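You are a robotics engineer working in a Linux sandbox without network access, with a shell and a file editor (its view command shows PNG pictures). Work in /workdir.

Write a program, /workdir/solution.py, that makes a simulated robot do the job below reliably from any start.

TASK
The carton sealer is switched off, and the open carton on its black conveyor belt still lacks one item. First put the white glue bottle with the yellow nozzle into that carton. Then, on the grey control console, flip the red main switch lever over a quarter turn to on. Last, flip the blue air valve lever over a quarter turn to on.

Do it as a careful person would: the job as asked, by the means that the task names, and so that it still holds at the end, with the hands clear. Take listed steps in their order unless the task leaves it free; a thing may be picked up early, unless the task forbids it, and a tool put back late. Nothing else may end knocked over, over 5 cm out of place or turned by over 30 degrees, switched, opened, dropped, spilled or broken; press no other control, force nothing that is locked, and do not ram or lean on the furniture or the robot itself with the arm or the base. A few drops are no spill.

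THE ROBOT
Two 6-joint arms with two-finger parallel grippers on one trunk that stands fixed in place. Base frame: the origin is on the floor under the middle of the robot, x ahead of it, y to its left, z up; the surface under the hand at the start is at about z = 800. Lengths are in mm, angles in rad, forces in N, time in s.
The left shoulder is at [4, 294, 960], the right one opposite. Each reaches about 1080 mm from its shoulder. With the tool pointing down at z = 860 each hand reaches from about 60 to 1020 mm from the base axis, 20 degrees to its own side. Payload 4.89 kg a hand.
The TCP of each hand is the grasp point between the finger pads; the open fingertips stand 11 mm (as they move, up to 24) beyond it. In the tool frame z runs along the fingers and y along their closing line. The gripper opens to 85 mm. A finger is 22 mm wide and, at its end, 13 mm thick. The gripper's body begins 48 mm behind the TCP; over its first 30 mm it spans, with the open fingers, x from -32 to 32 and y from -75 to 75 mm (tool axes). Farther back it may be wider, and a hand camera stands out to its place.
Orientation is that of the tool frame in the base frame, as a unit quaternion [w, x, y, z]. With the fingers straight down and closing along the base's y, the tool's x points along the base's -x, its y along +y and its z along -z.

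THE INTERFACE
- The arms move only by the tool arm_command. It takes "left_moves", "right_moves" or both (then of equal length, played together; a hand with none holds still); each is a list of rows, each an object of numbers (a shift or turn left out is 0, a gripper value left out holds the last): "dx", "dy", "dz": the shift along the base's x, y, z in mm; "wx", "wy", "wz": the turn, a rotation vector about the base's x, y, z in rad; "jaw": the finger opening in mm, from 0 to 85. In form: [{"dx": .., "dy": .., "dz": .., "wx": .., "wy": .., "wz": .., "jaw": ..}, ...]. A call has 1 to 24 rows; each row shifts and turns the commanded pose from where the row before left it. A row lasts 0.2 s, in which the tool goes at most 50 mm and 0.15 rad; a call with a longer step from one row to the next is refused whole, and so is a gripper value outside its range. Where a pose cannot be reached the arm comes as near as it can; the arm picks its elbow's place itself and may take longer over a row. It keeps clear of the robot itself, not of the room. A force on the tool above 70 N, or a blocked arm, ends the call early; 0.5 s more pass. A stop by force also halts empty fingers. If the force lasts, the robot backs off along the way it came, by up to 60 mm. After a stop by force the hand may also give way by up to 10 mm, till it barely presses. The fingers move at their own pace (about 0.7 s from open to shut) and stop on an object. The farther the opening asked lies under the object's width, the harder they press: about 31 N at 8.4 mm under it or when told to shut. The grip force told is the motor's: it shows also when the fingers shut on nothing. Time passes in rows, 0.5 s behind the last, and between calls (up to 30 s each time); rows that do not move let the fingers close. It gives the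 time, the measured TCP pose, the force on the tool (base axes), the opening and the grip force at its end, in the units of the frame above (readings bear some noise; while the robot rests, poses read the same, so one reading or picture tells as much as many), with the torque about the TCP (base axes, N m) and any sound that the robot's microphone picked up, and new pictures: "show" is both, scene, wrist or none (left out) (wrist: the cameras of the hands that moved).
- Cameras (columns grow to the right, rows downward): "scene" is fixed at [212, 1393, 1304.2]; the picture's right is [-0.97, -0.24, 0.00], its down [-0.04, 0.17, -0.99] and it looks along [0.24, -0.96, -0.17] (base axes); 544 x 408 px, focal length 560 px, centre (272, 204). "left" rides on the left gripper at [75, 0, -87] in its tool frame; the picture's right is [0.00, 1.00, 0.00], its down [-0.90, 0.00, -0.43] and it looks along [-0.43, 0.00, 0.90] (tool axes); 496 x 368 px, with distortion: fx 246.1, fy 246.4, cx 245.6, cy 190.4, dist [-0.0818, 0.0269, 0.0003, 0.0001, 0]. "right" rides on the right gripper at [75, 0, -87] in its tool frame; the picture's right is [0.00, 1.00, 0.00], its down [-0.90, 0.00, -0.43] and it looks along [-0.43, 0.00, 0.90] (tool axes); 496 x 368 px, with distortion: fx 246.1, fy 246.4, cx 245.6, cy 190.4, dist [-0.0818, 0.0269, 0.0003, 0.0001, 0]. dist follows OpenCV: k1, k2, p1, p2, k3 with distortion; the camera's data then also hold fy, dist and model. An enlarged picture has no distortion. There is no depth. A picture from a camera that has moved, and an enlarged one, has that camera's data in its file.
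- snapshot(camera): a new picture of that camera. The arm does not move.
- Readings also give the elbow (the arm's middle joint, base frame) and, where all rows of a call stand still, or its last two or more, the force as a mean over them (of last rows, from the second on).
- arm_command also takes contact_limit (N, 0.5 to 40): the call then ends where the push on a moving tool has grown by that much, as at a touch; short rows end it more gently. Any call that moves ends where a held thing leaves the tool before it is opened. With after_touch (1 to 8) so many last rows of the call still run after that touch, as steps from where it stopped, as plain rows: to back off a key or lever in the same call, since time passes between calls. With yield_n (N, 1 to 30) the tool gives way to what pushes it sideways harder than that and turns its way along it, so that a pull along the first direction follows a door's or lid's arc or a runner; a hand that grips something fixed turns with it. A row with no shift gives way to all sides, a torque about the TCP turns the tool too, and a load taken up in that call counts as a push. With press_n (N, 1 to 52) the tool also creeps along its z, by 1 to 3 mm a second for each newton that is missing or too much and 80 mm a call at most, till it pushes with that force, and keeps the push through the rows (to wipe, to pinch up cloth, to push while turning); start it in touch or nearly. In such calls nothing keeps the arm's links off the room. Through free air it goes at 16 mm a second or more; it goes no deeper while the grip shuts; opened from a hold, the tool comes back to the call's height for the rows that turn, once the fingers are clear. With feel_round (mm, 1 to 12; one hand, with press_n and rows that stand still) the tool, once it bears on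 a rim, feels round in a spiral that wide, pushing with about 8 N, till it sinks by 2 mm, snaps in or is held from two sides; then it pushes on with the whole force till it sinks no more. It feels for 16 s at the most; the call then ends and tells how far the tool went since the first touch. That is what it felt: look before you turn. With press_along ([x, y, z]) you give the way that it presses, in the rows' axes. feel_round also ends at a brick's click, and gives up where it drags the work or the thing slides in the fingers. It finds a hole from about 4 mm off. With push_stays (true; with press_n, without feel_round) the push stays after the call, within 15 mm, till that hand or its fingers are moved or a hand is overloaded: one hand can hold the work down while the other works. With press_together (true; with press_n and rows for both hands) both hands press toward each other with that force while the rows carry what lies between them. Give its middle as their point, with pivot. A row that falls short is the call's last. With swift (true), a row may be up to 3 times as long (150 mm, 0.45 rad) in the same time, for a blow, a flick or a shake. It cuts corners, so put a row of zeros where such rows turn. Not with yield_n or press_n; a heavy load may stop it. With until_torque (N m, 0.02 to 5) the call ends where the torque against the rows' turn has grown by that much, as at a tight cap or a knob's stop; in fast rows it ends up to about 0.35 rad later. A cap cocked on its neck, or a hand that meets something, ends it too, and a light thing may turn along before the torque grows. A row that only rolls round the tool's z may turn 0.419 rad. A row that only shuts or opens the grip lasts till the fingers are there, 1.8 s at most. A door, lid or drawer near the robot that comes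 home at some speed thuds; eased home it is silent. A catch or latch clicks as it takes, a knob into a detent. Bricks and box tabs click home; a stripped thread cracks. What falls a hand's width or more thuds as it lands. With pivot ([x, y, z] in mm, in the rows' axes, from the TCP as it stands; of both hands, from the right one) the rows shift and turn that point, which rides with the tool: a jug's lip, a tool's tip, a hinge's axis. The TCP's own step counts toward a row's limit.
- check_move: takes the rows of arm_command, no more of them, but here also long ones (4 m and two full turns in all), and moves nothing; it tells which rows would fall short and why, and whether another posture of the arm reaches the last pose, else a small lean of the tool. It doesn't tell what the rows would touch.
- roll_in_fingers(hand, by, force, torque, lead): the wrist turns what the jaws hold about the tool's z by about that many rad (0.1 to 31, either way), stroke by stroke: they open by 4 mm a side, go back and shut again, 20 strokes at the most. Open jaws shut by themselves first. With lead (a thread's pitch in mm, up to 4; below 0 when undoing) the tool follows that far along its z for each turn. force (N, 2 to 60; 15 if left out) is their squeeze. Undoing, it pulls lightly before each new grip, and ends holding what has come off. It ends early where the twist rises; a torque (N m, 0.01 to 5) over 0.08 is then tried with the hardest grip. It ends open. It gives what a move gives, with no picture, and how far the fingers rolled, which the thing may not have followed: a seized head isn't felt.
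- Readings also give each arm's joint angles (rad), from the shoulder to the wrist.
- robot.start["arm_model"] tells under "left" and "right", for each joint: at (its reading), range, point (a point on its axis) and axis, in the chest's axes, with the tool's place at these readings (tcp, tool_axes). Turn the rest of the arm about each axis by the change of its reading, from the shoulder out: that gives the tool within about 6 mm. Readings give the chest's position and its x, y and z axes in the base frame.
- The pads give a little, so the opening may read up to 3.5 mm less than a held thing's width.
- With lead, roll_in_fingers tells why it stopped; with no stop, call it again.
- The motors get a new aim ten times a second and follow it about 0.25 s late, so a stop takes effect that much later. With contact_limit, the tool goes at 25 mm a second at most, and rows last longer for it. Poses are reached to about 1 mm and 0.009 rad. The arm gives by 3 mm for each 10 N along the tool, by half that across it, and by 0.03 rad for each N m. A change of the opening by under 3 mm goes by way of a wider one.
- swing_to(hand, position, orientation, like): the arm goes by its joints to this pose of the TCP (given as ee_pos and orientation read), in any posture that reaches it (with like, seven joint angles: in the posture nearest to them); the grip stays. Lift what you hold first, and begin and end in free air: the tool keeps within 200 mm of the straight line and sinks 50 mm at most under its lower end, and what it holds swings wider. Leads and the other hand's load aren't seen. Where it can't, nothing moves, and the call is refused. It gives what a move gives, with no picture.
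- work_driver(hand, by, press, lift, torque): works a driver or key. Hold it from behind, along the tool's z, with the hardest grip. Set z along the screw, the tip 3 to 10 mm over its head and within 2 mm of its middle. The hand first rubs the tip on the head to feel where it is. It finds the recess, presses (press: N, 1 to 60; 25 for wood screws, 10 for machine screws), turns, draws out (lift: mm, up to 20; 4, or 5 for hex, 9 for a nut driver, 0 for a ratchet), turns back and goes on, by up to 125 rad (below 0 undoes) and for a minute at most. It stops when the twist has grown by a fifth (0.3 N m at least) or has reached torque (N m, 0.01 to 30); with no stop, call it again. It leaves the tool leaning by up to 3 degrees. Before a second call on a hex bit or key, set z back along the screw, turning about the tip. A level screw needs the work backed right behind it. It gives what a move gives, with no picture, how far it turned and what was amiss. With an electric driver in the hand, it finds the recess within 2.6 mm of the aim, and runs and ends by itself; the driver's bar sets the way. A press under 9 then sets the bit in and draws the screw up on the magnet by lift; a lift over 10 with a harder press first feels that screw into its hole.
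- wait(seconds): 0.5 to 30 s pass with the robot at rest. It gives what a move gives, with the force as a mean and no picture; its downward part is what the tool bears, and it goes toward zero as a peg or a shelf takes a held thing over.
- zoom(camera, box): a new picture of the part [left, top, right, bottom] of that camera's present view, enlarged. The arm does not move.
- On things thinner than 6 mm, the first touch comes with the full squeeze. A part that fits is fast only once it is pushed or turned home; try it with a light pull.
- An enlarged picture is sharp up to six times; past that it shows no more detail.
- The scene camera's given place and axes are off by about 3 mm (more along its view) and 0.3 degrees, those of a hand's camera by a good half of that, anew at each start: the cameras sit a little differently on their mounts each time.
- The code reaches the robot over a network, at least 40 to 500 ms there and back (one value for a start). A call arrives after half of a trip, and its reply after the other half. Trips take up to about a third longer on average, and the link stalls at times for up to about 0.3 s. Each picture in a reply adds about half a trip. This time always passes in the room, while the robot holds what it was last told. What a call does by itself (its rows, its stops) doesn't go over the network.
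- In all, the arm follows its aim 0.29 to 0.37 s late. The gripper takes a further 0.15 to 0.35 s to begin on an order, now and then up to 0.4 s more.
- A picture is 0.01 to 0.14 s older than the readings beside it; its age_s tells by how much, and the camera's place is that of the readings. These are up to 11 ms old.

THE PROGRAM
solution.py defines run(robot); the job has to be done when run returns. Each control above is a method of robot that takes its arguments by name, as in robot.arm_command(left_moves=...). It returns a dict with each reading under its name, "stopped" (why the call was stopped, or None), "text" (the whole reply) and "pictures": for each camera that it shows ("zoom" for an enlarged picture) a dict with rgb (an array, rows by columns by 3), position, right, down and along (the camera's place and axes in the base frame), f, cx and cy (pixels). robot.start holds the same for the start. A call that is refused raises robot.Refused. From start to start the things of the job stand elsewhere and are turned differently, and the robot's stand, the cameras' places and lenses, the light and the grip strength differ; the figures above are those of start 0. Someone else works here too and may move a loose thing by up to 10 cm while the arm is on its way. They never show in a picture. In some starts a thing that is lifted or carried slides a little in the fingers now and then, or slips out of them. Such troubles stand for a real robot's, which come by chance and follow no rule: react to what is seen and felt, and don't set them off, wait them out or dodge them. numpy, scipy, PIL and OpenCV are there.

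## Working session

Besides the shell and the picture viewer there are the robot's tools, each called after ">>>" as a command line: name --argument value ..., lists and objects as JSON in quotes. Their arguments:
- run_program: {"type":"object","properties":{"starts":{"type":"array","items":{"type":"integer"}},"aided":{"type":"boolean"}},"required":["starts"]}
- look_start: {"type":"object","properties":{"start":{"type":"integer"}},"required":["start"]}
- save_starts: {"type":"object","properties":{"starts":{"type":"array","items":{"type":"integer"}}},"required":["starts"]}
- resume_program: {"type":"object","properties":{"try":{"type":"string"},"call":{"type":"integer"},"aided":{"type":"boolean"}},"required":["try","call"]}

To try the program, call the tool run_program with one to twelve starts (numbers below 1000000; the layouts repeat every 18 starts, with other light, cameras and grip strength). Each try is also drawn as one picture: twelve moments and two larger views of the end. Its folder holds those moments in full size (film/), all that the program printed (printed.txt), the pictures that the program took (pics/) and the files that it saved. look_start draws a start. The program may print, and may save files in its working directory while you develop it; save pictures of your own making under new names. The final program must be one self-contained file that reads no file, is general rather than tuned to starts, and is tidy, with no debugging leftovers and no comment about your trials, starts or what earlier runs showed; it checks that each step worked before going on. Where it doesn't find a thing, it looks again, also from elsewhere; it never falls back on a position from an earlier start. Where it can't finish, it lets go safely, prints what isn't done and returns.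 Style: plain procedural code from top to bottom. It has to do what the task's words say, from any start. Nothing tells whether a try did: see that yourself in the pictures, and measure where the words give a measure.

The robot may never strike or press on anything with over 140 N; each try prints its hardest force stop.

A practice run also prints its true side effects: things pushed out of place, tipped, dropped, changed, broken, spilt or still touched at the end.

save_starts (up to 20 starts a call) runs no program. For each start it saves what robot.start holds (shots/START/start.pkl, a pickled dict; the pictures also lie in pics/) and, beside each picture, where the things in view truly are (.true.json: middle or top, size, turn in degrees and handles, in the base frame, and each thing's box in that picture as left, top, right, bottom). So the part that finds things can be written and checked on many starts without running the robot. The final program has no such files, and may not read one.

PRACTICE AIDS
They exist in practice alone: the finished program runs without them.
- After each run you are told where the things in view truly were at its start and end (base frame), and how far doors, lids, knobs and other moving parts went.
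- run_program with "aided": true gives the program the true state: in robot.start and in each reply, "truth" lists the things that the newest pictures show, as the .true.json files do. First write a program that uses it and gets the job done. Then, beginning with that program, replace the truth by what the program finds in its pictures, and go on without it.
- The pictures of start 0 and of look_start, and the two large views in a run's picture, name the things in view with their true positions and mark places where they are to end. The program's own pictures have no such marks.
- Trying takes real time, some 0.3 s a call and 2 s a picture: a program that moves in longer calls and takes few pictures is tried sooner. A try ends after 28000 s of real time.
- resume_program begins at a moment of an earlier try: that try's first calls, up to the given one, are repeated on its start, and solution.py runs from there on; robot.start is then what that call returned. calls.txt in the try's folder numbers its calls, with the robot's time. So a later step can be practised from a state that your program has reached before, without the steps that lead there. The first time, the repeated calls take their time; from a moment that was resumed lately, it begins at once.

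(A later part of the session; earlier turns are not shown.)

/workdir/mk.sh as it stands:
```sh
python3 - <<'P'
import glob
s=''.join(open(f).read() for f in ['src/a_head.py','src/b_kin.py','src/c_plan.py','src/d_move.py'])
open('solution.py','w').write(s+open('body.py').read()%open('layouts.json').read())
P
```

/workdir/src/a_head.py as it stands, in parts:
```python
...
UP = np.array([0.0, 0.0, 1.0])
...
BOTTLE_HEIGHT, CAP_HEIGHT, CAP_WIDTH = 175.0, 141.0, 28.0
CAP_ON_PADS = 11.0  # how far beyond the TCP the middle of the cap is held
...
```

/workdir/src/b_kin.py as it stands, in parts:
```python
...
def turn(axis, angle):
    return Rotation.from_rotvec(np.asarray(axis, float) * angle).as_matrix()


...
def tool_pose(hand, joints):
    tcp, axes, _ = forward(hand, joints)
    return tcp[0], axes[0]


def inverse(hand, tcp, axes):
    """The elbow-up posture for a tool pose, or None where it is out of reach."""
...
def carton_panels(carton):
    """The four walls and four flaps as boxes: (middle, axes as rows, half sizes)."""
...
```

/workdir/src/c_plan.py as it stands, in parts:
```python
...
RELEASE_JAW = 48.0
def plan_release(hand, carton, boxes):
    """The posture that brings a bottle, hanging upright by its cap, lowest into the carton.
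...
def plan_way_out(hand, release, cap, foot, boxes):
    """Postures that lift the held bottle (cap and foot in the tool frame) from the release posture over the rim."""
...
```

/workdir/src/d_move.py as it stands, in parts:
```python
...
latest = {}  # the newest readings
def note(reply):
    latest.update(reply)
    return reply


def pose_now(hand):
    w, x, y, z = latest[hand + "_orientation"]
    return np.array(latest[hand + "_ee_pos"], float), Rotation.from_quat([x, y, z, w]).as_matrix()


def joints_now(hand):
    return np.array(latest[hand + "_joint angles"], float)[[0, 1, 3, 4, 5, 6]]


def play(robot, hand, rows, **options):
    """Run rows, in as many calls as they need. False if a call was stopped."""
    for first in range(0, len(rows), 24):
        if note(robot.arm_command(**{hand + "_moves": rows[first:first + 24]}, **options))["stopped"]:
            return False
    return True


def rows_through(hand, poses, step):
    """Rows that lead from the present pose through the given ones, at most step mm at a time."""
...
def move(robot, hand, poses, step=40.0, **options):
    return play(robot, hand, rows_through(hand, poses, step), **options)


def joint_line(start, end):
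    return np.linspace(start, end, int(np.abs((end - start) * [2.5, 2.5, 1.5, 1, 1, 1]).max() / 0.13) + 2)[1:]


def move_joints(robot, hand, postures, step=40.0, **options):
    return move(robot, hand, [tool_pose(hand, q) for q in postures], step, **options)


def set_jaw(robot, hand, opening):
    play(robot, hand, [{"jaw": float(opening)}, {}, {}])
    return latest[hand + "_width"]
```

View /workdir/view/a.png

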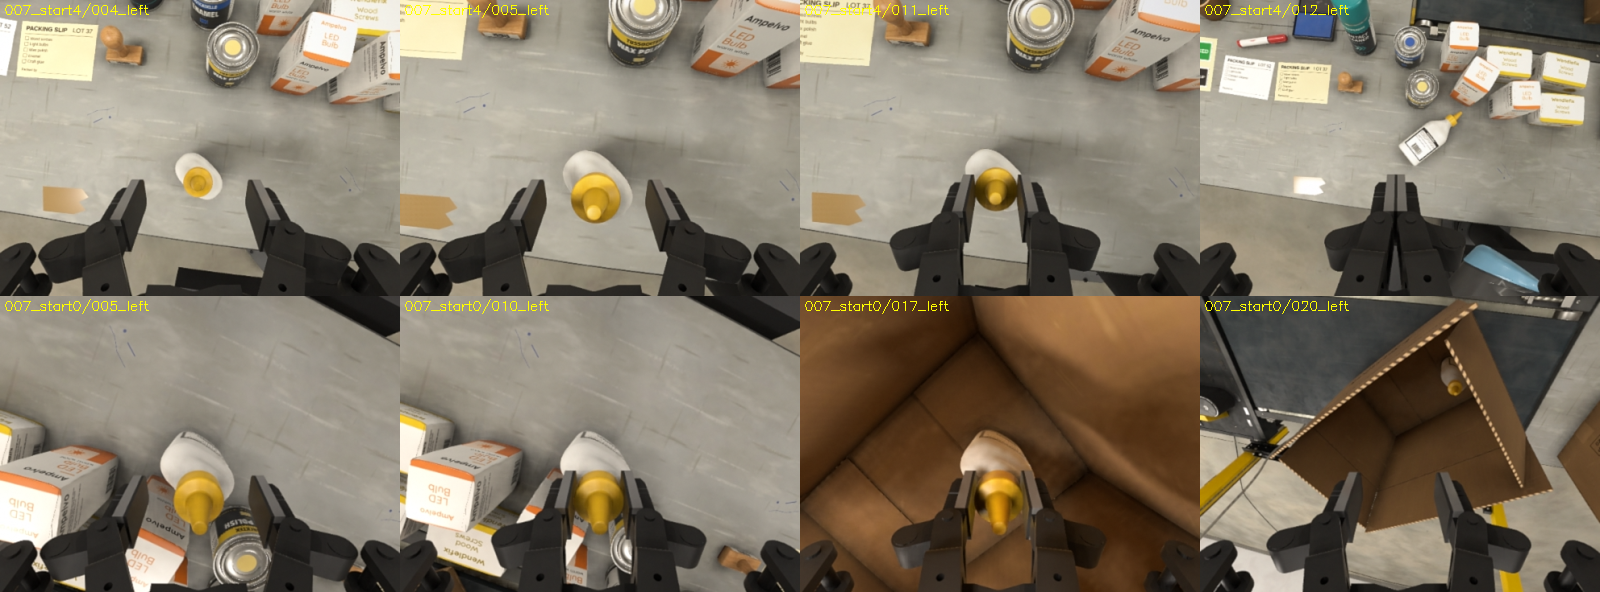

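```bash
cd /workdir; cat > body.py <<'E'
import json
LAY=%s
LOG=open('log.txt','w')
last=[None]
def rep(tag,h):
    b=[t for t in latest.get('truth',[]) if 'glue' in t['name']][0]
    p,R=pose_now(h); c=R.T@(np.array(b['centre'])-p)
    ch=last[0] is None or np.linalg.norm(c-last[0])>2 or latest['stopped']
    if ch: last[0]=c
    print('*' if ch else ' ',tag,latest['time'],p,'w',latest[h+'_width'],'ff',latest[h+'_finger_force'],'F',latest[h+'_wrist_force'],np.round(c,1),b['tilt'],b['centre'],(latest['stopped'] or '')[:70],latest.get('heard') if 'heard' in latest['text'] else '',file=LOG,flush=True)
def slow(robot,h,poses,step,tag,n=2):
    rows=rows_through(h,poses,step)
    for i in range(0,len(rows),n):
        ok=play(robot,h,rows[i:i+n]); rep(tag,h)
        if not ok or latest[h+'_width']<3: return False
    return True
def run(robot):
    note(robot.start); h='left'
    b=[t for t in latest['truth'] if 'glue' in t['name']][0]
    lay=min(LAY.values(),key=lambda l:np.hypot(*(np.array(l['bottle'][:2])-b['centre'][:2])))
    c=np.array([*lay['carton'][:2],np.radians(lay['carton'][2])]); bx=carton_panels(c)
    r=plan_release(h,c,bx)
    if r is None: return
    q,gap=r; p,R=tool_pose(h,q); cap=np.array([0,0,CAP_ON_PADS]); foot=cap-CAP_HEIGHT*R[2]
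    way,cl=plan_way_out(h,q,cap,foot,bx); print('*',gap,q,np.degrees(np.arcsin(R[2,0])),b['centre'],file=LOG)
    def grasp(b):
        capw=np.array([*b['centre'][:2],800+CAP_HEIGHT]); opts=[]
        for psi in np.arange(0,6.28,.1):
            Rg=turn(UP,psi)@R; pg=capw-Rg@cap; qs=[inverse(h,pg+UP*d,Rg) for d in(0,250)]
            if all(x is not None for x in qs): opts.append((abs(qs[0][5]-way[-1][5]*.8),pg,Rg,qs[1]))
        return min(opts,key=lambda o:o[0])[1:]
    pg,Rg,qh=grasp(b)
    move_joints(robot,h,joint_line(joints_now(h),qh)); set_jaw(robot,h,65)
    move(robot,h,[(pg+UP*80,Rg)],show='wrist')
    b=[t for t in latest['truth'] if 'glue' in t['name']][0]; pg,Rg,qh=grasp(b)
    move(robot,h,[(pg+UP*60,Rg),(pg,Rg)],20)
    set_jaw(robot,h,0); rep('grip',h)
    ok=slow(robot,h,[(pg+UP*30,Rg)],5,'lift') and slow(robot,h,[(pg+UP*330,Rg)],30,'high')
    ok=ok and slow(robot,h,[tool_pose(h,x) for x in joint_line(joints_now(h),way[-1])],30,'top',4)
    ok=ok and slow(robot,h,[tool_pose(h,x) for x in way[-2:2:-1]],20,'down',4)
    if not ok:
        robot.wait(seconds=1); note(robot.snapshot(camera=h)); rep('lost',h); return
    move_joints(robot,h,way[2::-1],10,contact_limit=3); rep('end',h)
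    set_jaw(robot,h,RELEASE_JAW); play(robot,h,[{}]*4,show='wrist'); rep('open',h)
    move_joints(robot,h,way[1:],20,show='wrist'); rep('out',h)
E
bash mk.sh
```

```text
(no output)
```

>>> run_program --starts '[4,22,40,19,20,21,23,24,25,26]' --aided true

```text
start 4: the program ran to its end; ended at 61 s after 33 calls; force stops 0; side effects: none; picture: runs/008_start4/film.png
truly, at the start (base frame, mm): craft glue bottle middle [377.0, 535.0, 887.0], turned 54.0 degrees; main switch middle [640.0, -20.0, 872.0], turned to 0.0 degrees (shut 0.0, open 90.0); air valve middle [640.0, -100.0, 872.0], turned to 0.0 degrees (shut 0.0, open 90.0); light bulb box middle [555.0, 301.0, 859.0], turned -82.0 degrees
truly, at the end (base frame, mm): craft glue bottle middle [949.0, 24.0, 901.0], turned 6.0 degrees; open carton top [999.0, 3.0, 814.0], turned -174.0 degrees; main switch middle [640.0, -20.0, 872.0], turned to 0.0 degrees (shut 0.0, open 90.0); air valve middle [640.0, -100.0, 872.0], turned to 0.0 degrees (shut 0.0, open 90.0); leading flap of the open carton middle [839.0, -14.0, 1113.0], turned to 17.0 degrees (shut 90.0, open 0.0); front flap of the open carton middle [986.0, 122.0, 1120.0], turned to -2.0 degrees (shut 90.0, open 0.0); back flap of the open carton middle [1012.0, -118.0, 1120.0], turned to -3.0 degrees (shut 90.0, open 0.0); trailing flap of the open carton middle [1173.0, 21.0, 1115.0], turned to 3.0 degrees (shut 90.0, open 0.0)
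truly, parts that move: main switch turns from 0 (shut) to 90 (open) degrees: 0 at the start, 0 to 0 on the way, 0 at the end; air valve turns from 0 (shut) to 90 (open) degrees: 0 at the start, 0 to 0 on the way, 0 at the end; front flap of the open carton turns from 90 (shut) to 0 (open) degrees: -2 at the start, -2 to -2 on the way, -2 at the end; leading flap of the open carton turns from 90 (shut) to 0 (open) degrees: 17 at the start, 17 to 17 on the way, 17 at the end; back flap of the open carton turns from 90 (shut) to 0 (open) degrees: -3 at the start, -3 to -3 on the way, -3 at the end; trailing flap of the open carton turns from 90 (shut) to 0 (open) degrees: 3 at the start, 3 to 3 on the way, 3 at the end; speed dial turns from 0 (shut) to 90 (open) degrees: 45 at the start, 45 to 45 on the way, 45 at the end; start button slides from 0 (shut) to 5 (open) mm: -0 at the start, -0 to -0 on the way, -0 at the end

start 22: the program ran to its end; ended at 62 s after 36 calls; force stops 0; side effects: none; picture: runs/008_start22/film.png
truly, at the start (base frame, mm): craft glue bottle middle [377.0, 535.0, 887.0], turned 54.0 degrees; main switch middle [640.0, -20.0, 872.0], turned to 0.0 degrees (shut 0.0, open 90.0); air valve middle [640.0, -100.0, 872.0], turned to 0.0 degrees (shut 0.0, open 90.0); reset button middle [555.0, -125.0, 866.0], slid to -0.0 (shut 0.0, open 5.0); stop button middle [555.0, -70.0, 866.0], slid to -0.0 (shut 0.0, open 5.0); jog button middle [555.0, -180.0, 866.0], slid to -0.0 (shut 0.0, open 5.0); start button middle [555.0, -15.0, 866.0], slid to -0.0 (shut 0.0, open 5.0); arm button middle [555.0, -235.0, 866.0], slid to -0.0 (shut 0.0, open 5.0)
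truly, at the end (base frame, mm): craft glue bottle middle [954.0, 22.0, 901.0], turned 5.0 degrees; open carton top [999.0, 3.0, 814.0], turned -174.0 degrees; main switch middle [640.0, -20.0, 872.0], turned to 0.0 degrees (shut 0.0, open 90.0); air valve middle [640.0, -100.0, 872.0], turned to 0.0 degrees (shut 0.0, open 90.0); leading flap of the open carton middle [839.0, -14.0, 1113.0], turned to 17.0 degrees (shut 90.0, open 0.0); front flap of the open carton middle [986.0, 122.0, 1120.0], turned to -2.0 degrees (shut 90.0, open 0.0); back flap of the open carton middle [1012.0, -118.0, 1120.0], turned to -3.0 degrees (shut 90.0, open 0.0); trailing flap of the open carton middle [1173.0, 21.0, 1115.0], turned to 3.0 degrees (shut 90.0, open 0.0); reset button middle [555.0, -125.0, 866.0], slid to -0.0 (shut 0.0, open 5.0); stop button middle [555.0, -70.0, 866.0], slid to -0.0 (shut 0.0, open 5.0); jog button middle [555.0, -180.0, 866.0], slid to -0.0 (shut 0.0, open 5.0); start button middle [555.0, -15.0, 866.0], slid to -0.0 (shut 0.0, open 5.0); arm button middle [555.0, -235.0, 866.0], slid to -0.0 (shut 0.0, open 5.0)
truly, parts that move: main switch turns from 0 (shut) to 90 (open) degrees: 0 at the start, 0 to 0 on the way, 0 at the end; air valve turns from 0 (shut) to 90 (open) degrees: 0 at the start, 0 to 0 on the way, 0 at the end; reset button slides from 0 (shut) to 5 (open) mm: -0 at the start, -0 to -0 on the way, -0 at the end; stop button slides from 0 (shut) to 5 (open) mm: -0 at the start, -0 to -0 on the way, -0 at the end; jog button slides from 0 (shut) to 5 (open) mm: -0 at the start, -0 to -0 on the way, -0 at the end; start button slides from 0 (shut) to 5 (open) mm: -0 at the start, -0 to -0 on the way, -0 at the end; arm button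 slides from 0 (shut) to 5 (open) mm: -0 at the start, -0 to -0 on the way, -0 at the end; front flap of the open carton turns from 90 (shut) to 0 (open) degrees: -2 at the start, -2 to -2 on the way, -2 at the end

start 40: the program ran to its end; ended at 24 s after 13 calls; force stops 0; side effects: none; picture: runs/008_start40/film.png
truly, at the start (base frame, mm): craft glue bottle middle [377.0, 535.0, 887.0], turned 54.0 degrees; main switch middle [640.0, -20.0, 872.0], turned to 0.0 degrees (shut 0.0, open 90.0); air valve middle [640.0, -100.0, 872.0], turned to 0.0 degrees (shut 0.0, open 90.0)
truly, at the end (base frame, mm): craft glue bottle middle [376.0, 534.0, 887.0], turned 50.0 degrees; main switch middle [640.0, -20.0, 872.0], turned to 0.0 degrees (shut 0.0, open 90.0); air valve middle [640.0, -100.0, 872.0], turned to 0.0 degrees (shut 0.0, open 90.0); small wax polish tin middle [560.0, 511.0, 836.0], turned -80.0 degrees; light bulb box middle [560.0, 401.0, 859.0], turned -96.0 degrees; rubber stamp middle [560.0, 690.0, 839.0], turned -90.0 degrees; light bulb box middle [555.0, 301.0, 859.0], turned -82.0 degrees; lid middle [680.0, 671.0, 953.0], turned -90.0 degrees; light bulb box middle [660.0, 441.0, 859.0], turned -86.0 degrees; small enamel tin middle [660.0, 551.0, 836.0], turned -105.0 degrees; contact cleaner can middle [680.0, 671.0, 881.0], turned -90.0 degrees; box of wood screws middle [655.0, 311.0, 826.0], turned -88.0 degrees; packing slip middle [560.0, 825.0, 800.0]
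truly, parts that move: main switch turns from 0 (shut) to 90 (open) degrees: 0 at the start, 0 to 0 on the way, 0 at the end; air valve turns from 0 (shut) to 90 (open) degrees: 0 at the start, 0 to 0 on the way, 0 at the end

start 19: the program ran to its end; ended at 70 s after 32 calls; force stops 0; side effects: none; picture: runs/008_start19/film.png
truly, at the start (base frame, mm): craft glue bottle middle [388.0, 417.0, 887.0], turned 3.0 degrees; main switch middle [590.0, -120.0, 872.0], turned to 0.0 degrees (shut 0.0, open 90.0); air valve middle [590.0, -200.0, 872.0], turned to 0.0 degrees (shut 0.0, open 90.0); stop button middle [505.0, -170.0, 866.0], slid to -0.0 (shut 0.0, open 5.0); reset button middle [505.0, -225.0, 866.0], slid to -0.0 (shut 0.0, open 5.0); start button middle [505.0, -115.0, 866.0], slid to -0.0 (shut 0.0, open 5.0); jog button middle [505.0, -280.0, 866.0], slid to -0.0 (shut 0.0, open 5.0); speed dial middle [590.0, -275.0, 872.0], turned to 45.0 degrees (shut 0.0, open 90.0); arm button middle [505.0, -335.0, 866.0], slid to -0.0 (shut 0.0, open 5.0); back flap of the open carton middle [826.0, -98.0, 1120.0], turned to -3.0 degrees (shut 90.0, open 0.0); light bulb box middle [505.0, 176.0, 859.0], turned -82.0 degrees; counter zero button middle [505.0, -390.0, 866.0], slid to -0.0 (shut 0.0, open 5.0); box of wood screws middle [510.0, 46.0, 826.0], turned -87.0 degrees
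truly, at the end (base frame, mm): craft glue bottle middle [909.0, -34.0, 901.0], turned -22.0 degrees; open carton top [946.0, -80.0, 814.0], turned 99.0 degrees; main switch middle [590.0, -120.0, 872.0], turned to 0.0 degrees (shut 0.0, open 90.0); air valve middle [590.0, -200.0, 872.0], turned to 0.0 degrees (shut 0.0, open 90.0); back flap of the open carton middle [827.0, -98.0, 1120.0], turned to -2.3 degrees (shut 90.0, open 0.0); leading flap of the open carton middle [922.0, 79.0, 1113.0], turned to 17.0 degrees (shut 90.0, open 0.0); front flap of the open carton middle [1065.0, -62.0, 1120.0], turned to -2.0 degrees (shut 90.0, open 0.0); trailing flap of the open carton middle [972.0, -253.0, 1115.0], turned to 3.0 degrees (shut 90.0, open 0.0); stop button middle [505.0, -170.0, 866.0], slid to -0.0 (shut 0.0, open 5.0); reset button middle [505.0, -225.0, 866.0], slid to -0.0 (shut 0.0, open 5.0); start button middle [505.0, -115.0, 866.0], slid to -0.0 (shut 0.0, open 5.0); jog button middle [505.0, -280.0, 866.0], slid to -0.0 (shut 0.0, open 5.0); speed dial middle [590.0, -275.0, 872.0], turned to 45.0 degrees (shut 0.0, open 90.0); arm button middle [505.0, -335.0, 866.0], slid to -0.0 (shut 0.0, open 5.0); counter zero button middle [505.0, -390.0, 866.0], slid to -0.0 (shut 0.0, open 5.0)
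truly, parts that move: main switch turns from 0 (shut) to 90 (open) degrees: 0 at the start, 0 to 0 on the way, 0 at the end; air valve turns from 0 (shut) to 90 (open) degrees: 0 at the start, 0 to 0 on the way, 0 at the end; stop button slides from 0 (shut) to 5 (open) mm: -0 at the start, -0 to -0 on the way, -0 at the end; reset button slides from 0 (shut) to 5 (open) mm: -0 at the start, -0 to -0 on the way, -0 at the end; start button slides from 0 (shut) to 5 (open) mm: -0 at the start, -0 to -0 on the way, -0 at the end; jog button slides from 0 (shut) to 5 (open) mm: -0 at the start, -0 to -0 on the way, -0 at the end; speed dial turns from 0 (shut) to 90 (open) degrees: 45 at the start, 45 to 45 on the way, 45 at the end; arm button slides from 0 (shut) to 5 (open) mm: -0 at the start, -0 to -0 on the way, -0 at the end

start 20: the program ran to its end; ended at 61 s after 32 calls; force stops 0; side effects: none; picture: runs/008_start20/film.png
truly, at the start (base frame, mm): craft glue bottle middle [301.0, 348.0, 887.0], turned -165.0 degrees; main switch middle [640.0, -120.0, 872.0], turned to 0.0 degrees (shut 0.0, open 90.0); air valve middle [640.0, -200.0, 872.0], turned to 0.0 degrees (shut 0.0, open 90.0); trailing flap of the open carton middle [760.0, 112.0, 1115.0], turned to 3.0 degrees (shut 90.0, open 0.0); light bulb box middle [555.0, 179.0, 859.0], turned -82.0 degrees
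truly, at the end (base frame, mm): craft glue bottle middle [808.0, 132.0, 901.0], turned 109.0 degrees; open carton top [932.0, 80.0, 814.0], turned -11.0 degrees; main switch middle [640.0, -120.0, 872.0], turned to 0.0 degrees (shut 0.0, open 90.0); air valve middle [640.0, -200.0, 872.0], turned to 0.0 degrees (shut 0.0, open 90.0); trailing flap of the open carton middle [760.0, 112.0, 1115.0], turned to 3.0 degrees (shut 90.0, open 0.0); back flap of the open carton middle [955.0, 199.0, 1120.0], turned to -3.0 degrees (shut 90.0, open 0.0); front flap of the open carton middle [910.0, -38.0, 1120.0], turned to -2.0 degrees (shut 90.0, open 0.0); leading flap of the open carton middle [1091.0, 50.0, 1113.0], turned to 17.0 degrees (shut 90.0, open 0.0)
truly, parts that move: main switch turns from 0 (shut) to 90 (open) degrees: 0 at the start, 0 to 0 on the way, 0 at the end; air valve turns from 0 (shut) to 90 (open) degrees: 0 at the start, 0 to 0 on the way, 0 at the end; trailing flap of the open carton turns from 90 (shut) to 0 (open) degrees: 3 at the start, 3 to 3 on the way, 3 at the end; back flap of the open carton turns from 90 (shut) to 0 (open) degrees: -3 at the start, -3 to -3 on the way, -3 at the end; front flap of the open carton turns from 90 (shut) to 0 (open) degrees: -2 at the start, -2 to -2 on the way, -2 at the end; leading flap of the open carton turns from 90 (shut) to 0 (open) degrees: 17 at the start, 17 to 17 on the way, 17 at the end; start button slides from 0 (shut) to 5 (open) mm: -0 at the start, -0 to -0 on the way, -0 at the end

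start 21: the program ran to its end; ended at 54 s after 30 calls; force stops 0; side effects: none; picture: runs/008_start21/film.png
truly, at the start (base frame, mm): craft glue bottle middle [430.0, 96.0, 887.0], turned 10.0 degrees; main switch middle [640.0, -70.0, 872.0], turned to 0.0 degrees (shut 0.0, open 90.0); air valve middle [640.0, -150.0, 872.0], turned to 0.0 degrees (shut 0.0, open 90.0)
truly, at the end (base frame, mm): craft glue bottle middle [931.0, 202.0, 901.0], turned 55.0 degrees; open carton top [968.0, 151.0, 814.0], turned 76.0 degrees; main switch middle [640.0, -70.0, 872.0], turned to 0.0 degrees (shut 0.0, open 90.0); air valve middle [640.0, -150.0, 872.0], turned to 0.0 degrees (shut 0.0, open 90.0); back flap of the open carton middle [851.0, 181.0, 1120.0], turned to -3.0 degrees (shut 90.0, open 0.0); leading flap of the open carton middle [1008.0, 307.0, 1113.0], turned to 17.0 degrees (shut 90.0, open 0.0); front flap of the open carton middle [1084.0, 121.0, 1120.0], turned to -2.0 degrees (shut 90.0, open 0.0); trailing flap of the open carton middle [924.0, -19.0, 1115.0], turned to 3.0 degrees (shut 90.0, open 0.0)
truly, parts that move: main switch turns from 0 (shut) to 90 (open) degrees: 0 at the start, 0 to 0 on the way, 0 at the end; air valve turns from 0 (shut) to 90 (open) degrees: 0 at the start, 0 to 0 on the way, 0 at the end; start button slides from 0 (shut) to 5 (open) mm: -0 at the start, -0 to -0 on the way, -0 at the end; stop button slides from 0 (shut) to 5 (open) mm: -0 at the start, -0 to -0 on the way, -0 at the end; back flap of the open carton turns from 90 (shut) to 0 (open) degrees: -3 at the start, -3 to -3 on the way, -3 at the end; reset button slides from 0 (shut) to 5 (open) mm: -0 at the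 start, -0 to -0 on the way, -0 at the end; jog button slides from 0 (shut) to 5 (open) mm: -0 at the start, -0 to -0 on the way, -0 at the end; speed dial turns from 0 (shut) to 90 (open) degrees: 45 at the start, 45 to 45 on the way, 45 at the end

start 23: the program ran to its end; ended at 56 s after 32 calls; force stops 0; side effects: carton was pushed out of place; picture: runs/008_start23/film.png
truly, at the start (base frame, mm): craft glue bottle middle [381.0, 25.0, 887.0], turned -23.0 degrees; main switch middle [640.0, -20.0, 872.0], turned to 0.0 degrees (shut 0.0, open 90.0); air valve middle [640.0, -100.0, 872.0], turned to 0.0 degrees (shut 0.0, open 90.0); front flap of the open carton middle [801.0, 113.0, 1120.0], turned to -2.0 degrees (shut 90.0, open 0.0); jog button middle [555.0, -180.0, 866.0], slid to -0.0 (shut 0.0, open 5.0); arm button middle [555.0, -235.0, 866.0], slid to -0.0 (shut 0.0, open 5.0); light bulb box middle [523.0, 240.0, 859.0], turned -82.0 degrees; reset button middle [555.0, -125.0, 866.0], slid to -0.0 (shut 0.0, open 5.0); counter zero button middle [555.0, -290.0, 866.0], slid to -0.0 (shut 0.0, open 5.0); stop button middle [555.0, -70.0, 866.0], slid to -0.0 (shut 0.0, open 5.0); front emergency stop middle [565.0, -355.0, 886.0], slid to 0.0 (shut 0.0, open 8.0); speed dial middle [640.0, -175.0, 872.0], turned to 45.0 degrees (shut 0.0, open 90.0); box of wood screws middle [528.0, 110.0, 826.0], turned -87.0 degrees; start button middle [555.0, -15.0, 866.0], slid to -0.0 (shut 0.0, open 5.0); trailing flap of the open carton middle [832.0, 323.0, 1115.0], turned to 3.0 degrees (shut 90.0, open 0.0); light bulb box middle [528.0, 340.0, 859.0], turned -96.0 degrees
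truly, at the end (base frame, mm): craft glue bottle middle [838.0, 237.0, 893.0], turned 9.0 degrees; main switch middle [640.0, -20.0, 872.0], turned to 0.0 degrees (shut 0.0, open 90.0); air valve middle [640.0, -100.0, 872.0], turned to 0.0 degrees (shut 0.0, open 90.0); front flap of the open carton middle [895.0, 265.0, 1120.0], turned to 0.6 degrees (shut 90.0, open 0.0); leading flap of the open carton middle [991.0, 90.0, 1113.0], turned to 17.3 degrees (shut 90.0, open 0.0); jog button middle [555.0, -180.0, 866.0], slid to -0.0 (shut 0.0, open 5.0); arm button middle [555.0, -235.0, 866.0], slid to -0.0 (shut 0.0, open 5.0); reset button middle [555.0, -125.0, 866.0], slid to -0.0 (shut 0.0, open 5.0); counter zero button middle [555.0, -290.0, 866.0], slid to -0.0 (shut 0.0, open 5.0); trailing flap of the open carton middle [1035.0, 423.0, 1115.0], turned to 3.0 degrees (shut 90.0, open 0.0); stop button middle [555.0, -70.0, 866.0], slid to -0.0 (shut 0.0, open 5.0); front emergency stop middle [565.0, -355.0, 886.0], slid to 0.0 (shut 0.0, open 8.0); speed dial middle [640.0, -175.0, 872.0], turned to 45.0 degrees (shut 0.0, open 90.0); start button middle [555.0, -15.0, 866.0], slid to -0.0 (shut 0.0, open 5.0); back flap of the open carton middle [1132.0, 233.0, 1120.0], turned to -2.5 degrees (shut 90.0, open 0.0)
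truly, parts that move: main switch turns from 0 (shut) to 90 (open) degrees: 0 at the start, 0 to 0 on the way, 0 at the end; air valve turns from 0 (shut) to 90 (open) degrees: 0 at the start, 0 to 0 on the way, 0 at the end; front flap of the open carton turns from 90 (shut) to 0 (open) degrees: -2 at the start, -2 to 1.3 on the way, 0.6 at the end; jog button slides from 0 (shut) to 5 (open) mm: -0 at the start, -0 to -0 on the way, -0 at the end; arm button slides from 0 (shut) to 5 (open) mm: -0 at the start, -0 to -0 on the way, -0 at the end; reset button slides from 0 (shut) to 5 (open) mm: -0 at the start, -0 to -0 on the way, -0 at the end; counter zero button slides from 0 (shut) to 5 (open) mm: -0 at the start, -0 to -0 on the way, -0 at the end; stop button slides from 0 (shut) to 5 (open) mm: -0 at the start, -0 to -0 on the way, -0 at the end

start 24: the program ran to its end; ended at 58 s after 32 calls; force stops 0; side effects: none; picture: runs/008_start24/film.png
truly, at the start (base frame, mm): craft glue bottle middle [315.0, 476.0, 887.0], turned -141.0 degrees; main switch middle [640.0, -20.0, 872.0], turned to 0.0 degrees (shut 0.0, open 90.0); air valve middle [640.0, -100.0, 872.0], turned to 0.0 degrees (shut 0.0, open 90.0)
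truly, at the end (base frame, mm): craft glue bottle middle [852.0, 365.0, 901.0], turned -175.0 degrees; open carton top [914.0, 294.0, 814.0], turned -72.0 degrees; main switch middle [640.0, -20.0, 872.0], turned to 0.0 degrees (shut 0.0, open 90.0); air valve middle [640.0, -100.0, 872.0], turned to 0.0 degrees (shut 0.0, open 90.0); front flap of the open carton middle [800.0, 256.0, 1120.0], turned to -2.0 degrees (shut 90.0, open 0.0); trailing flap of the open carton middle [858.0, 460.0, 1115.0], turned to 3.0 degrees (shut 90.0, open 0.0); back flap of the open carton middle [1029.0, 332.0, 1120.0], turned to -3.0 degrees (shut 90.0, open 0.0); leading flap of the open carton middle [965.0, 141.0, 1113.0], turned to 17.0 degrees (shut 90.0, open 0.0)
truly, parts that move: main switch turns from 0 (shut) to 90 (open) degrees: 0 at the start, 0 to 0 on the way, 0 at the end; air valve turns from 0 (shut) to 90 (open) degrees: 0 at the start, 0 to 0 on the way, 0 at the end; trailing flap of the open carton turns from 90 (shut) to 0 (open) degrees: 3 at the start, 3 to 3 on the way, 3 at the end; front flap of the open carton turns from 90 (shut) to 0 (open) degrees: -2 at the start, -2 to -2 on the way, -2 at the end; back flap of the open carton turns from 90 (shut) to 0 (open) degrees: -3 at the start, -3 to -3 on the way, -3 at the end; leading flap of the open carton turns from 90 (shut) to 0 (open) degrees: 17 at the start, 17 to 17 on the way, 17 at the end; leading flap of the spare carton turns from 90 (shut) to 0 (open) degrees: 6 at the start, 6 to 6 on the way, 6 at the end

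start 25: the program ran to its end; ended at 29 s after 16 calls; force stops 0; side effects: none; picture: runs/008_start25/film.png
truly, at the start (base frame, mm): craft glue bottle middle [379.0, 3.0, 887.0], turned -87.0 degrees; main switch middle [590.0, -70.0, 872.0], turned to 0.0 degrees (shut 0.0, open 90.0); air valve middle [590.0, -150.0, 872.0], turned to 0.0 degrees (shut 0.0, open 90.0); trailing flap of the open carton middle [749.0, 12.0, 1115.0], turned to 3.0 degrees (shut 90.0, open 0.0); light bulb box middle [474.0, 190.0, 859.0], turned -82.0 degrees; light bulb box middle [479.0, 290.0, 859.0], turned -96.0 degrees; jog button middle [505.0, -230.0, 866.0], slid to -0.0 (shut 0.0, open 5.0); arm button middle [505.0, -285.0, 866.0], slid to -0.0 (shut 0.0, open 5.0); reset button middle [505.0, -175.0, 866.0], slid to -0.0 (shut 0.0, open 5.0); counter zero button middle [505.0, -340.0, 866.0], slid to -0.0 (shut 0.0, open 5.0); front emergency stop middle [515.0, -405.0, 886.0], slid to 0.0 (shut 0.0, open 8.0); box of wood screws middle [479.0, 60.0, 826.0], turned -87.0 degrees; stop button middle [505.0, -120.0, 866.0], slid to -0.0 (shut 0.0, open 5.0); box of wood screws middle [574.0, 200.0, 826.0], turned -88.0 degrees; speed dial middle [590.0, -225.0, 872.0], turned to 45.0 degrees (shut 0.0, open 90.0); light bulb box middle [579.0, 330.0, 859.0], turned -86.0 degrees
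truly, at the end (base frame, mm): craft glue bottle middle [339.0, -120.0, 821.0], turned -17.0 degrees; main switch middle [590.0, -70.0, 872.0], turned to 0.0 degrees (shut 0.0, open 90.0); air valve middle [590.0, -150.0, 872.0], turned to 0.0 degrees (shut 0.0, open 90.0); trailing flap of the open carton middle [749.0, 12.0, 1115.0], turned to 3.0 degrees (shut 90.0, open 0.0); jog button middle [505.0, -230.0, 866.0], slid to -0.0 (shut 0.0, open 5.0); arm button middle [505.0, -285.0, 866.0], slid to -0.0 (shut 0.0, open 5.0); reset button middle [505.0, -175.0, 866.0], slid to -0.0 (shut 0.0, open 5.0); counter zero button middle [505.0, -340.0, 866.0], slid to -0.0 (shut 0.0, open 5.0); front emergency stop middle [515.0, -405.0, 886.0], slid to 0.0 (shut 0.0, open 8.0); start button middle [505.0, -65.0, 866.0], slid to -0.0 (shut 0.0, open 5.0); stop button middle [505.0, -120.0, 866.0], slid to -0.0 (shut 0.0, open 5.0); speed dial middle [590.0, -225.0, 872.0], turned to 45.0 degrees (shut 0.0, open 90.0)
truly, parts that move: main switch turns from 0 (shut) to 90 (open) degrees: 0 at the start, 0 to 0 on the way, 0 at the end; air valve turns from 0 (shut) to 90 (open) degrees: 0 at the start, 0 to 0 on the way, 0 at the end; trailing flap of the open carton turns from 90 (shut) to 0 (open) degrees: 3 at the start, 3 to 3 on the way, 3 at the end; jog button slides from 0 (shut) to 5 (open) mm: -0 at the start, -0 to -0 on the way, -0 at the end; arm button slides from 0 (shut) to 5 (open) mm: -0 at the start, -0 to -0 on the way, -0 at the end; reset button slides from 0 (shut) to 5 (open) mm: -0 at the start, -0 to -0 on the way, -0 at the end; counter zero button slides from 0 (shut) to 5 (open) mm: -0 at the start, -0 to -0 on the way, -0 at the end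; front emergency stop slides from 0 (shut) to 8 (open) mm: 0 at the start, 0 to 0 on the way, 0 at the end

start 26: the program ran to its end; ended at 54 s after 29 calls; force stops 0; side effects: none; picture: runs/008_start26/film.png
truly, at the start (base frame, mm): craft glue bottle middle [386.0, 229.0, 887.0], turned 143.0 degrees; main switch middle [590.0, -70.0, 872.0], turned to 0.0 degrees (shut 0.0, open 90.0); air valve middle [590.0, -150.0, 872.0], turned to 0.0 degrees (shut 0.0, open 90.0); trailing flap of the open carton middle [753.0, -54.0, 1115.0], turned to 3.0 degrees (shut 90.0, open 0.0); light bulb box middle [505.0, 225.0, 859.0], turned -82.0 degrees; start button middle [505.0, -65.0, 866.0], slid to -0.0 (shut 0.0, open 5.0); box of wood screws middle [510.0, 95.0, 826.0], turned -87.0 degrees
truly, at the end (base frame, mm): craft glue bottle middle [804.0, -13.0, 901.0], turned 102.0 degrees; open carton top [928.0, -56.0, 814.0], turned -1.0 degrees; main switch middle [590.0, -70.0, 872.0], turned to 0.0 degrees (shut 0.0, open 90.0); air valve middle [590.0, -150.0, 872.0], turned to 0.0 degrees (shut 0.0, open 90.0); trailing flap of the open carton middle [753.0, -54.0, 1115.0], turned to 3.0 degrees (shut 90.0, open 0.0); back flap of the open carton middle [929.0, 65.0, 1120.0], turned to -3.0 degrees (shut 90.0, open 0.0); front flap of the open carton middle [927.0, -176.0, 1120.0], turned to -2.0 degrees (shut 90.0, open 0.0); leading flap of the open carton middle [1089.0, -58.0, 1113.0], turned to 17.0 degrees (shut 90.0, open 0.0)
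truly, parts that move: main switch turns from 0 (shut) to 90 (open) degrees: 0 at the start, 0 to 0 on the way, 0 at the end; air valve turns from 0 (shut) to 90 (open) degrees: 0 at the start, 0 to 0 on the way, 0 at the end; trailing flap of the open carton turns from 90 (shut) to 0 (open) degrees: 3 at the start, 3 to 3 on the way, 3 at the end; start button slides from 0 (shut) to 5 (open) mm: -0 at the start, -0 to -0 on the way, -0 at the end; stop button slides from 0 (shut) to 5 (open) mm: -0 at the start, -0 to -0 on the way, -0 at the end; reset button slides from 0 (shut) to 5 (open) mm: -0 at the start, -0 to -0 on the way, -0 at the end; back flap of the open carton turns from 90 (shut) to 0 (open) degrees: -3 at the start, -3.4 to -2.7 on the way, -3 at the end; front flap of the open carton turns from 90 (shut) to 0 (open) degrees: -2 at the start, -2 to -2 on the way, -2 at the end
```

```bash
cd /workdir; for d in runs/008_*; do echo $d; grep '^\*' $d/log.txt | cut -c1-200 | sed 's/stopped in row//; s/  */ /g'; done
```

```text
runs/008_start19
* 54.93728046562353 [0.32355646 1.15718455 0.2 1.69594197 1.46198524 2.90016145] 20.31408340395012 [388.0, 417.0, 887.0]
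* grip 16.9 [384.4 418.5 951.9] w 29.6 ff 23.4 F [-0.5, -1.1, 1.0] [-18.9 -0.7 61.1] 0 [388.0, 417.0, 888.0] 
* open 64.2 [ 906.3 -32.2 1020.4] w 48.2 ff 0.0 F [0.4, -0.3, 0.7] [-38.5 -2.8 113. ] 0 [909.0, -34.0, 901.0] 
* out 69.7 [ 861.4 -27.1 1363.6] w 48.2 ff 0.1 F [-0.3, 0.5, 0.0] [-335.1 5.7 322.4] 0 [909.0, -34.0, 901.0] 
runs/008_start20
* -0.13098269962256381 [ 0.18604544 1.1416644 0.2 1.04526244 1.5328502 -2.9499999 ] -17.07633797463367 [301.0, 348.0, 887.0]
* grip 14.1 [302.2 352.1 952.1] w 29.7 ff 21.5 F [0.1, -0.9, 0.1] [14.6 0.4 62.6] 0 [301.0, 348.0, 888.0] 
* end 49.1 [813.1 131.6 965.9] w 29.7 ff 21.2 F [-0.4, 1.1, -2.8] [13.8 0.8 62.6] 0 [808.0, 132.0, 902.0] 8 (left hand): the force on the tool changed by as much 
* out 60.7 [ 744.6 128.3 1360.7] w 47.9 ff 0.1 F [-0.2, 0.1, 0.3] [-68.9 -99.7 448. ] 0 [808.0, 132.0, 901.0] 
runs/008_start21
* 23.630987071234813 [0.08545215 1.1442607 0.2 1.4133017 1.52588166 2.32167845] 4.577957714408458 [430.0, 96.0, 887.0]
* grip 12.4 [430. 96.1 952.1] w 29.6 ff 31.5 F [-0.5, 1.6, -0.1] [-5.3 1. 63.9] 0 [430.0, 96.0, 888.0] 
* open 48.6 [930.3 200.7 989.7] w 47.9 ff 0.1 F [-0.2, -0.2, -0.8] [-7.7 0.6 88.4] 0 [931.0, 202.0, 901.0] 
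* out 53.9 [ 877.1 191.5 1365.4] w 47.9 ff 0.1 F [0.2, 0.2, -0.1] [-203.7 153.1 392.1] 0 [931.0, 202.0, 901.0] 
runs/008_start22
* 73.94901133231497 [0.23953091 1.15312963 0.2 1.76772986 1.40471304 2.7359644 ] 25.457714092254644 [377.0, 535.0, 887.0]
* grip 16.5 [372.7 534.2 948.7] w 29.7 ff 32.0 F [-0.5, 0.0, 0.3] [-23. 1. 57.4] 0 [377.0, 535.0, 887.0] 
* open 56.8 [ 950. 23.4 1039.5] w 49.0 ff 0.1 F [0.4, -0.5, 0.0] [-56.3 0.9 126.6] 0 [954.0, 22.0, 901.0] 
* out 61.5 [ 897.4 29.5 1361.9] w 49.0 ff 0.0 F [0.2, -0.7, -0.1] [-332.8 53.7 319.4] 0 [954.0, 22.0, 901.0] 
runs/008_start23
* -5.1201719219400275 [ 0.03936385 1.12607307 0.24361524 1.06871167 1.56183963 -0.03864109] 17.21159404045023 [381.0, 25.0, 887.0]
* grip 11.2 [384. 22.9 949. ] w 28.9 ff 27.8 F [0.1, -0.4, -0.9] [-14.5 0.7 59.4] 0 [381.0, 25.0, 888.0] 
* lift 15.1 [383.2 23. 977. ] w 14.8 ff 12.0 F [0.4, 0.0, 0.1] [-22.8 1.1 86.1] 0 [380.0, 25.0, 888.0] 
* top 28.3 [ 600.3 94.2 1318.5] w 14.8 ff 27.6 F [0.0, -1.0, -2.2] [-19.3 1.6 87.8] 14 [619.0, 85.0, 1231.0] 
* top 30.1 [ 665.1 142.4 1332.8] w 14.8 ff 27.9 F [0.2, 0.2, -2.0] [-10.3 2.8 88.9] 13 [686.0, 136.0, 1246.0] 
* top 32.0 [ 723.4 199.5 1348.5] w 14.0 ff 27.8 F [-0.6, -1.2, -3.0] [13.9 0.9 88.7] 2 [730.0, 196.0, 1259.0] 
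* top 33.2 [ 750.9 231.5 1356.5] w 13.7 ff 28.0 F [-1.4, -1.2, -0.5] [ 27.3 -11. 85.7] 15 [746.0, 218.0, 1267.0] 
* down 34.9 [ 773.2 228.1 1322.2] w 13.4 ff 28.1 F [-1.2, -0.8, -1.8] [31.7 -9.5 84.2] 18 [762.0, 218.0, 1233.0] 
* down 36.5 [ 792.6 226. 1285.9] w 12.6 ff 28.0 F [-0.8, 0.0, -1.9] [31.6 -6.5 85.5] 19 [778.0, 219.0, 1196.0] 
* down 41.4 [ 854.6 223.3 1081.5] w 12.4 ff 27.8 F [-3.7, -3.7, 3.4] [ 39.8 -14.4 80.8] 44 [808.0, 211.0, 1004.0] 
* down 43.2 [ 837.4 236.3 1015.4] w 10.0 ff 27.8 F [-1.3, 0.4, -1.5] [-24.3 3.9 100.5] 1 [839.0, 235.0, 912.0] 
* end 44.5 [ 840.2 237.3 1013.7] w 10.0 ff 28.1 F [-1.8, 0.0, -2.3] [-24.2 3.8 99.8] 1 [841.0, 236.0, 911.0] 2 (left hand): the force on the tool changed by as much 
* open 48.2 [ 839.5 237.9 1013.6] w 48.2 ff 0.1 F [-0.4, -0.5, 1.0] [-26.2 4.6 117.6] 0 [838.0, 237.0, 893.0] 
* out 55.9 [ 753.5 228.7 1354.8] w 48.2 ff 0.1 F [0.5, -0.9, -0.9] [ 52.5 38.5 465. ] 0 [838.0, 237.0, 893.0] 
runs/008_start24
* -5.542676008214357 [-0.09913496 1.14808071 0.20000006 1.03626385 1.57117053 0.05725586] 17.83430593036178 [315.0, 476.0, 887.0]
* grip 13.5 [318.5 477. 952.6] w 30.0 ff 35.2 F [-0.9, -0.6, 0.5] [-16.7 -0.9 62.5] 1 [316.0, 475.0, 888.0] 
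* end 46.8 [856.6 364.2 966.8] w 30.0 ff 35.0 F [0.4, -0.5, -0.5] [-16.4 0.2 62.8] 1 [853.0, 365.0, 902.0] 7 (left hand): the force on the tool changed by as much 
* out 57.6 [ 788.3 347.9 1355.4] w 47.7 ff 0.0 F [0.1, -0.7, 1.0] [ 81. 29. 451.] 0 [852.0, 365.0, 901.0] 
runs/008_start25
* 2.4660804411723802 [0.31232683 1.14146155 0.2 1.12266249 1.60113847 2.95 ] -12.634158310196968 [379.0, 3.0, 887.0]
* grip 13.7 [3.780e+02 3.000e-01 9.525e+02] w 29.4 ff 32.3 F [0.2, -0.7, 0.5] [11.6 -0.9 63.5] 0 [378.0, 3.0, 888.0] 
* lift 15.0 [3.777e+02 7.000e-01 9.623e+02] w 28.9 ff 31.9 F [0.9, 0.1, 0.4] [14.1 -1.4 73. ] 0 [378.0, 3.0, 888.0] 
* lift 17.8 [3.788e+02 2.000e-01 9.826e+02] w 13.0 ff 22.2 F [0.0, 0.3, 1.2] [18.2 0.4 92.9] 1 [377.0, 3.0, 888.0] 
* top 26.3 [ 463.4 -7.7 1297.6] w 0.0 ff 26.6 F [0.6, 0.4, -0.1] [138.9 160.4 444.4] 90 [364.0, -126.0, 830.0] thud, thud
* lost 26.3 [ 463.4 -7.7 1297.6] w 0.0 ff 26.6 F [0.6, 0.4, -0.1] [128.5 184.2 452.5] 90 [339.0, -120.0, 821.0] 
runs/008_start26
* 13.839934278078317 [ 0.35426106 1.1404976 0.2 1.28352166 1.51760685 -2.22376557] -4.402121320397049 [386.0, 229.0, 887.0]
* grip 13.5 [386.2 231.9 953.7] w 29.6 ff 34.7 F [1.7, -0.7, 0.7] [ 2.3 0.3 65.7] 0 [385.0, 229.0, 888.0] 
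* open 46.7 [809.1 -13.8 981.3] w 47.7 ff 0.0 F [0.7, 0.4, 0.0] [ 2.4 -2.6 80.4] 0 [804.0, -13.0, 901.0] 
* out 53.8 [ 771.2 -10.4 1356.5] w 47.7 ff 0.0 F [1.0, -0.1, 0.1] [ -93.8 -211.7 393.6] 0 [804.0, -13.0, 901.0] 
runs/008_start4
* 73.94901133231497 [0.23953091 1.15312963 0.2 1.76772986 1.40471304 2.7359644 ] 25.457714092254644 [377.0, 535.0, 887.0]
* grip 15.4 [371.4 533.3 952.2] w 29.3 ff 34.2 F [-0.9, 1.3, -0.7] [-22.6 0.1 60.4] 0 [377.0, 535.0, 888.0] 
* lift 16.5 [371. 534. 960.8] w 28.7 ff 30.2 F [-0.5, 0.2, -3.0] [-25.9 1. 68.3] 0 [377.0, 535.0, 888.0] 
* top 39.9 [ 882.4 168.6 1393.3] w 28.7 ff 33.9 F [-0.3, 0.1, -3.0] [-29.9 0.4 67.8] 22 [915.0, 163.0, 1327.0] 
* open 56.0 [ 949.6 22.3 1039.6] w 48.2 ff 0.2 F [0.9, 0.6, -0.6] [-61.2 1.9 124.4] 0 [949.0, 24.0, 901.0] 
* out 60.8 [ 894.4 28.9 1362.4] w 48.2 ff 0.1 F [0.5, -0.3, -0.3] [-334.2 48.2 319.1] 0 [949.0, 24.0, 901.0] 
runs/008_start40
* 73.94901133231497 [0.23953091 1.15312963 0.2 1.76772986 1.40471304 2.7359644 ] 25.457714092254644 [377.0, 535.0, 887.0]
* grip 16.6 [373.5 534. 949.1] w 29.2 ff 31.7 F [-0.7, -0.2, 1.5] [-23. 0.7 56.7] 0 [377.0, 535.0, 888.0] 
* high 22.0 [ 371.1 532.7 1033.3] w 0.2 ff 17.0 F [0.0, -0.1, -0.3] [-59.2 1.5 132.8] 0 [375.0, 535.0, 888.0] 
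```

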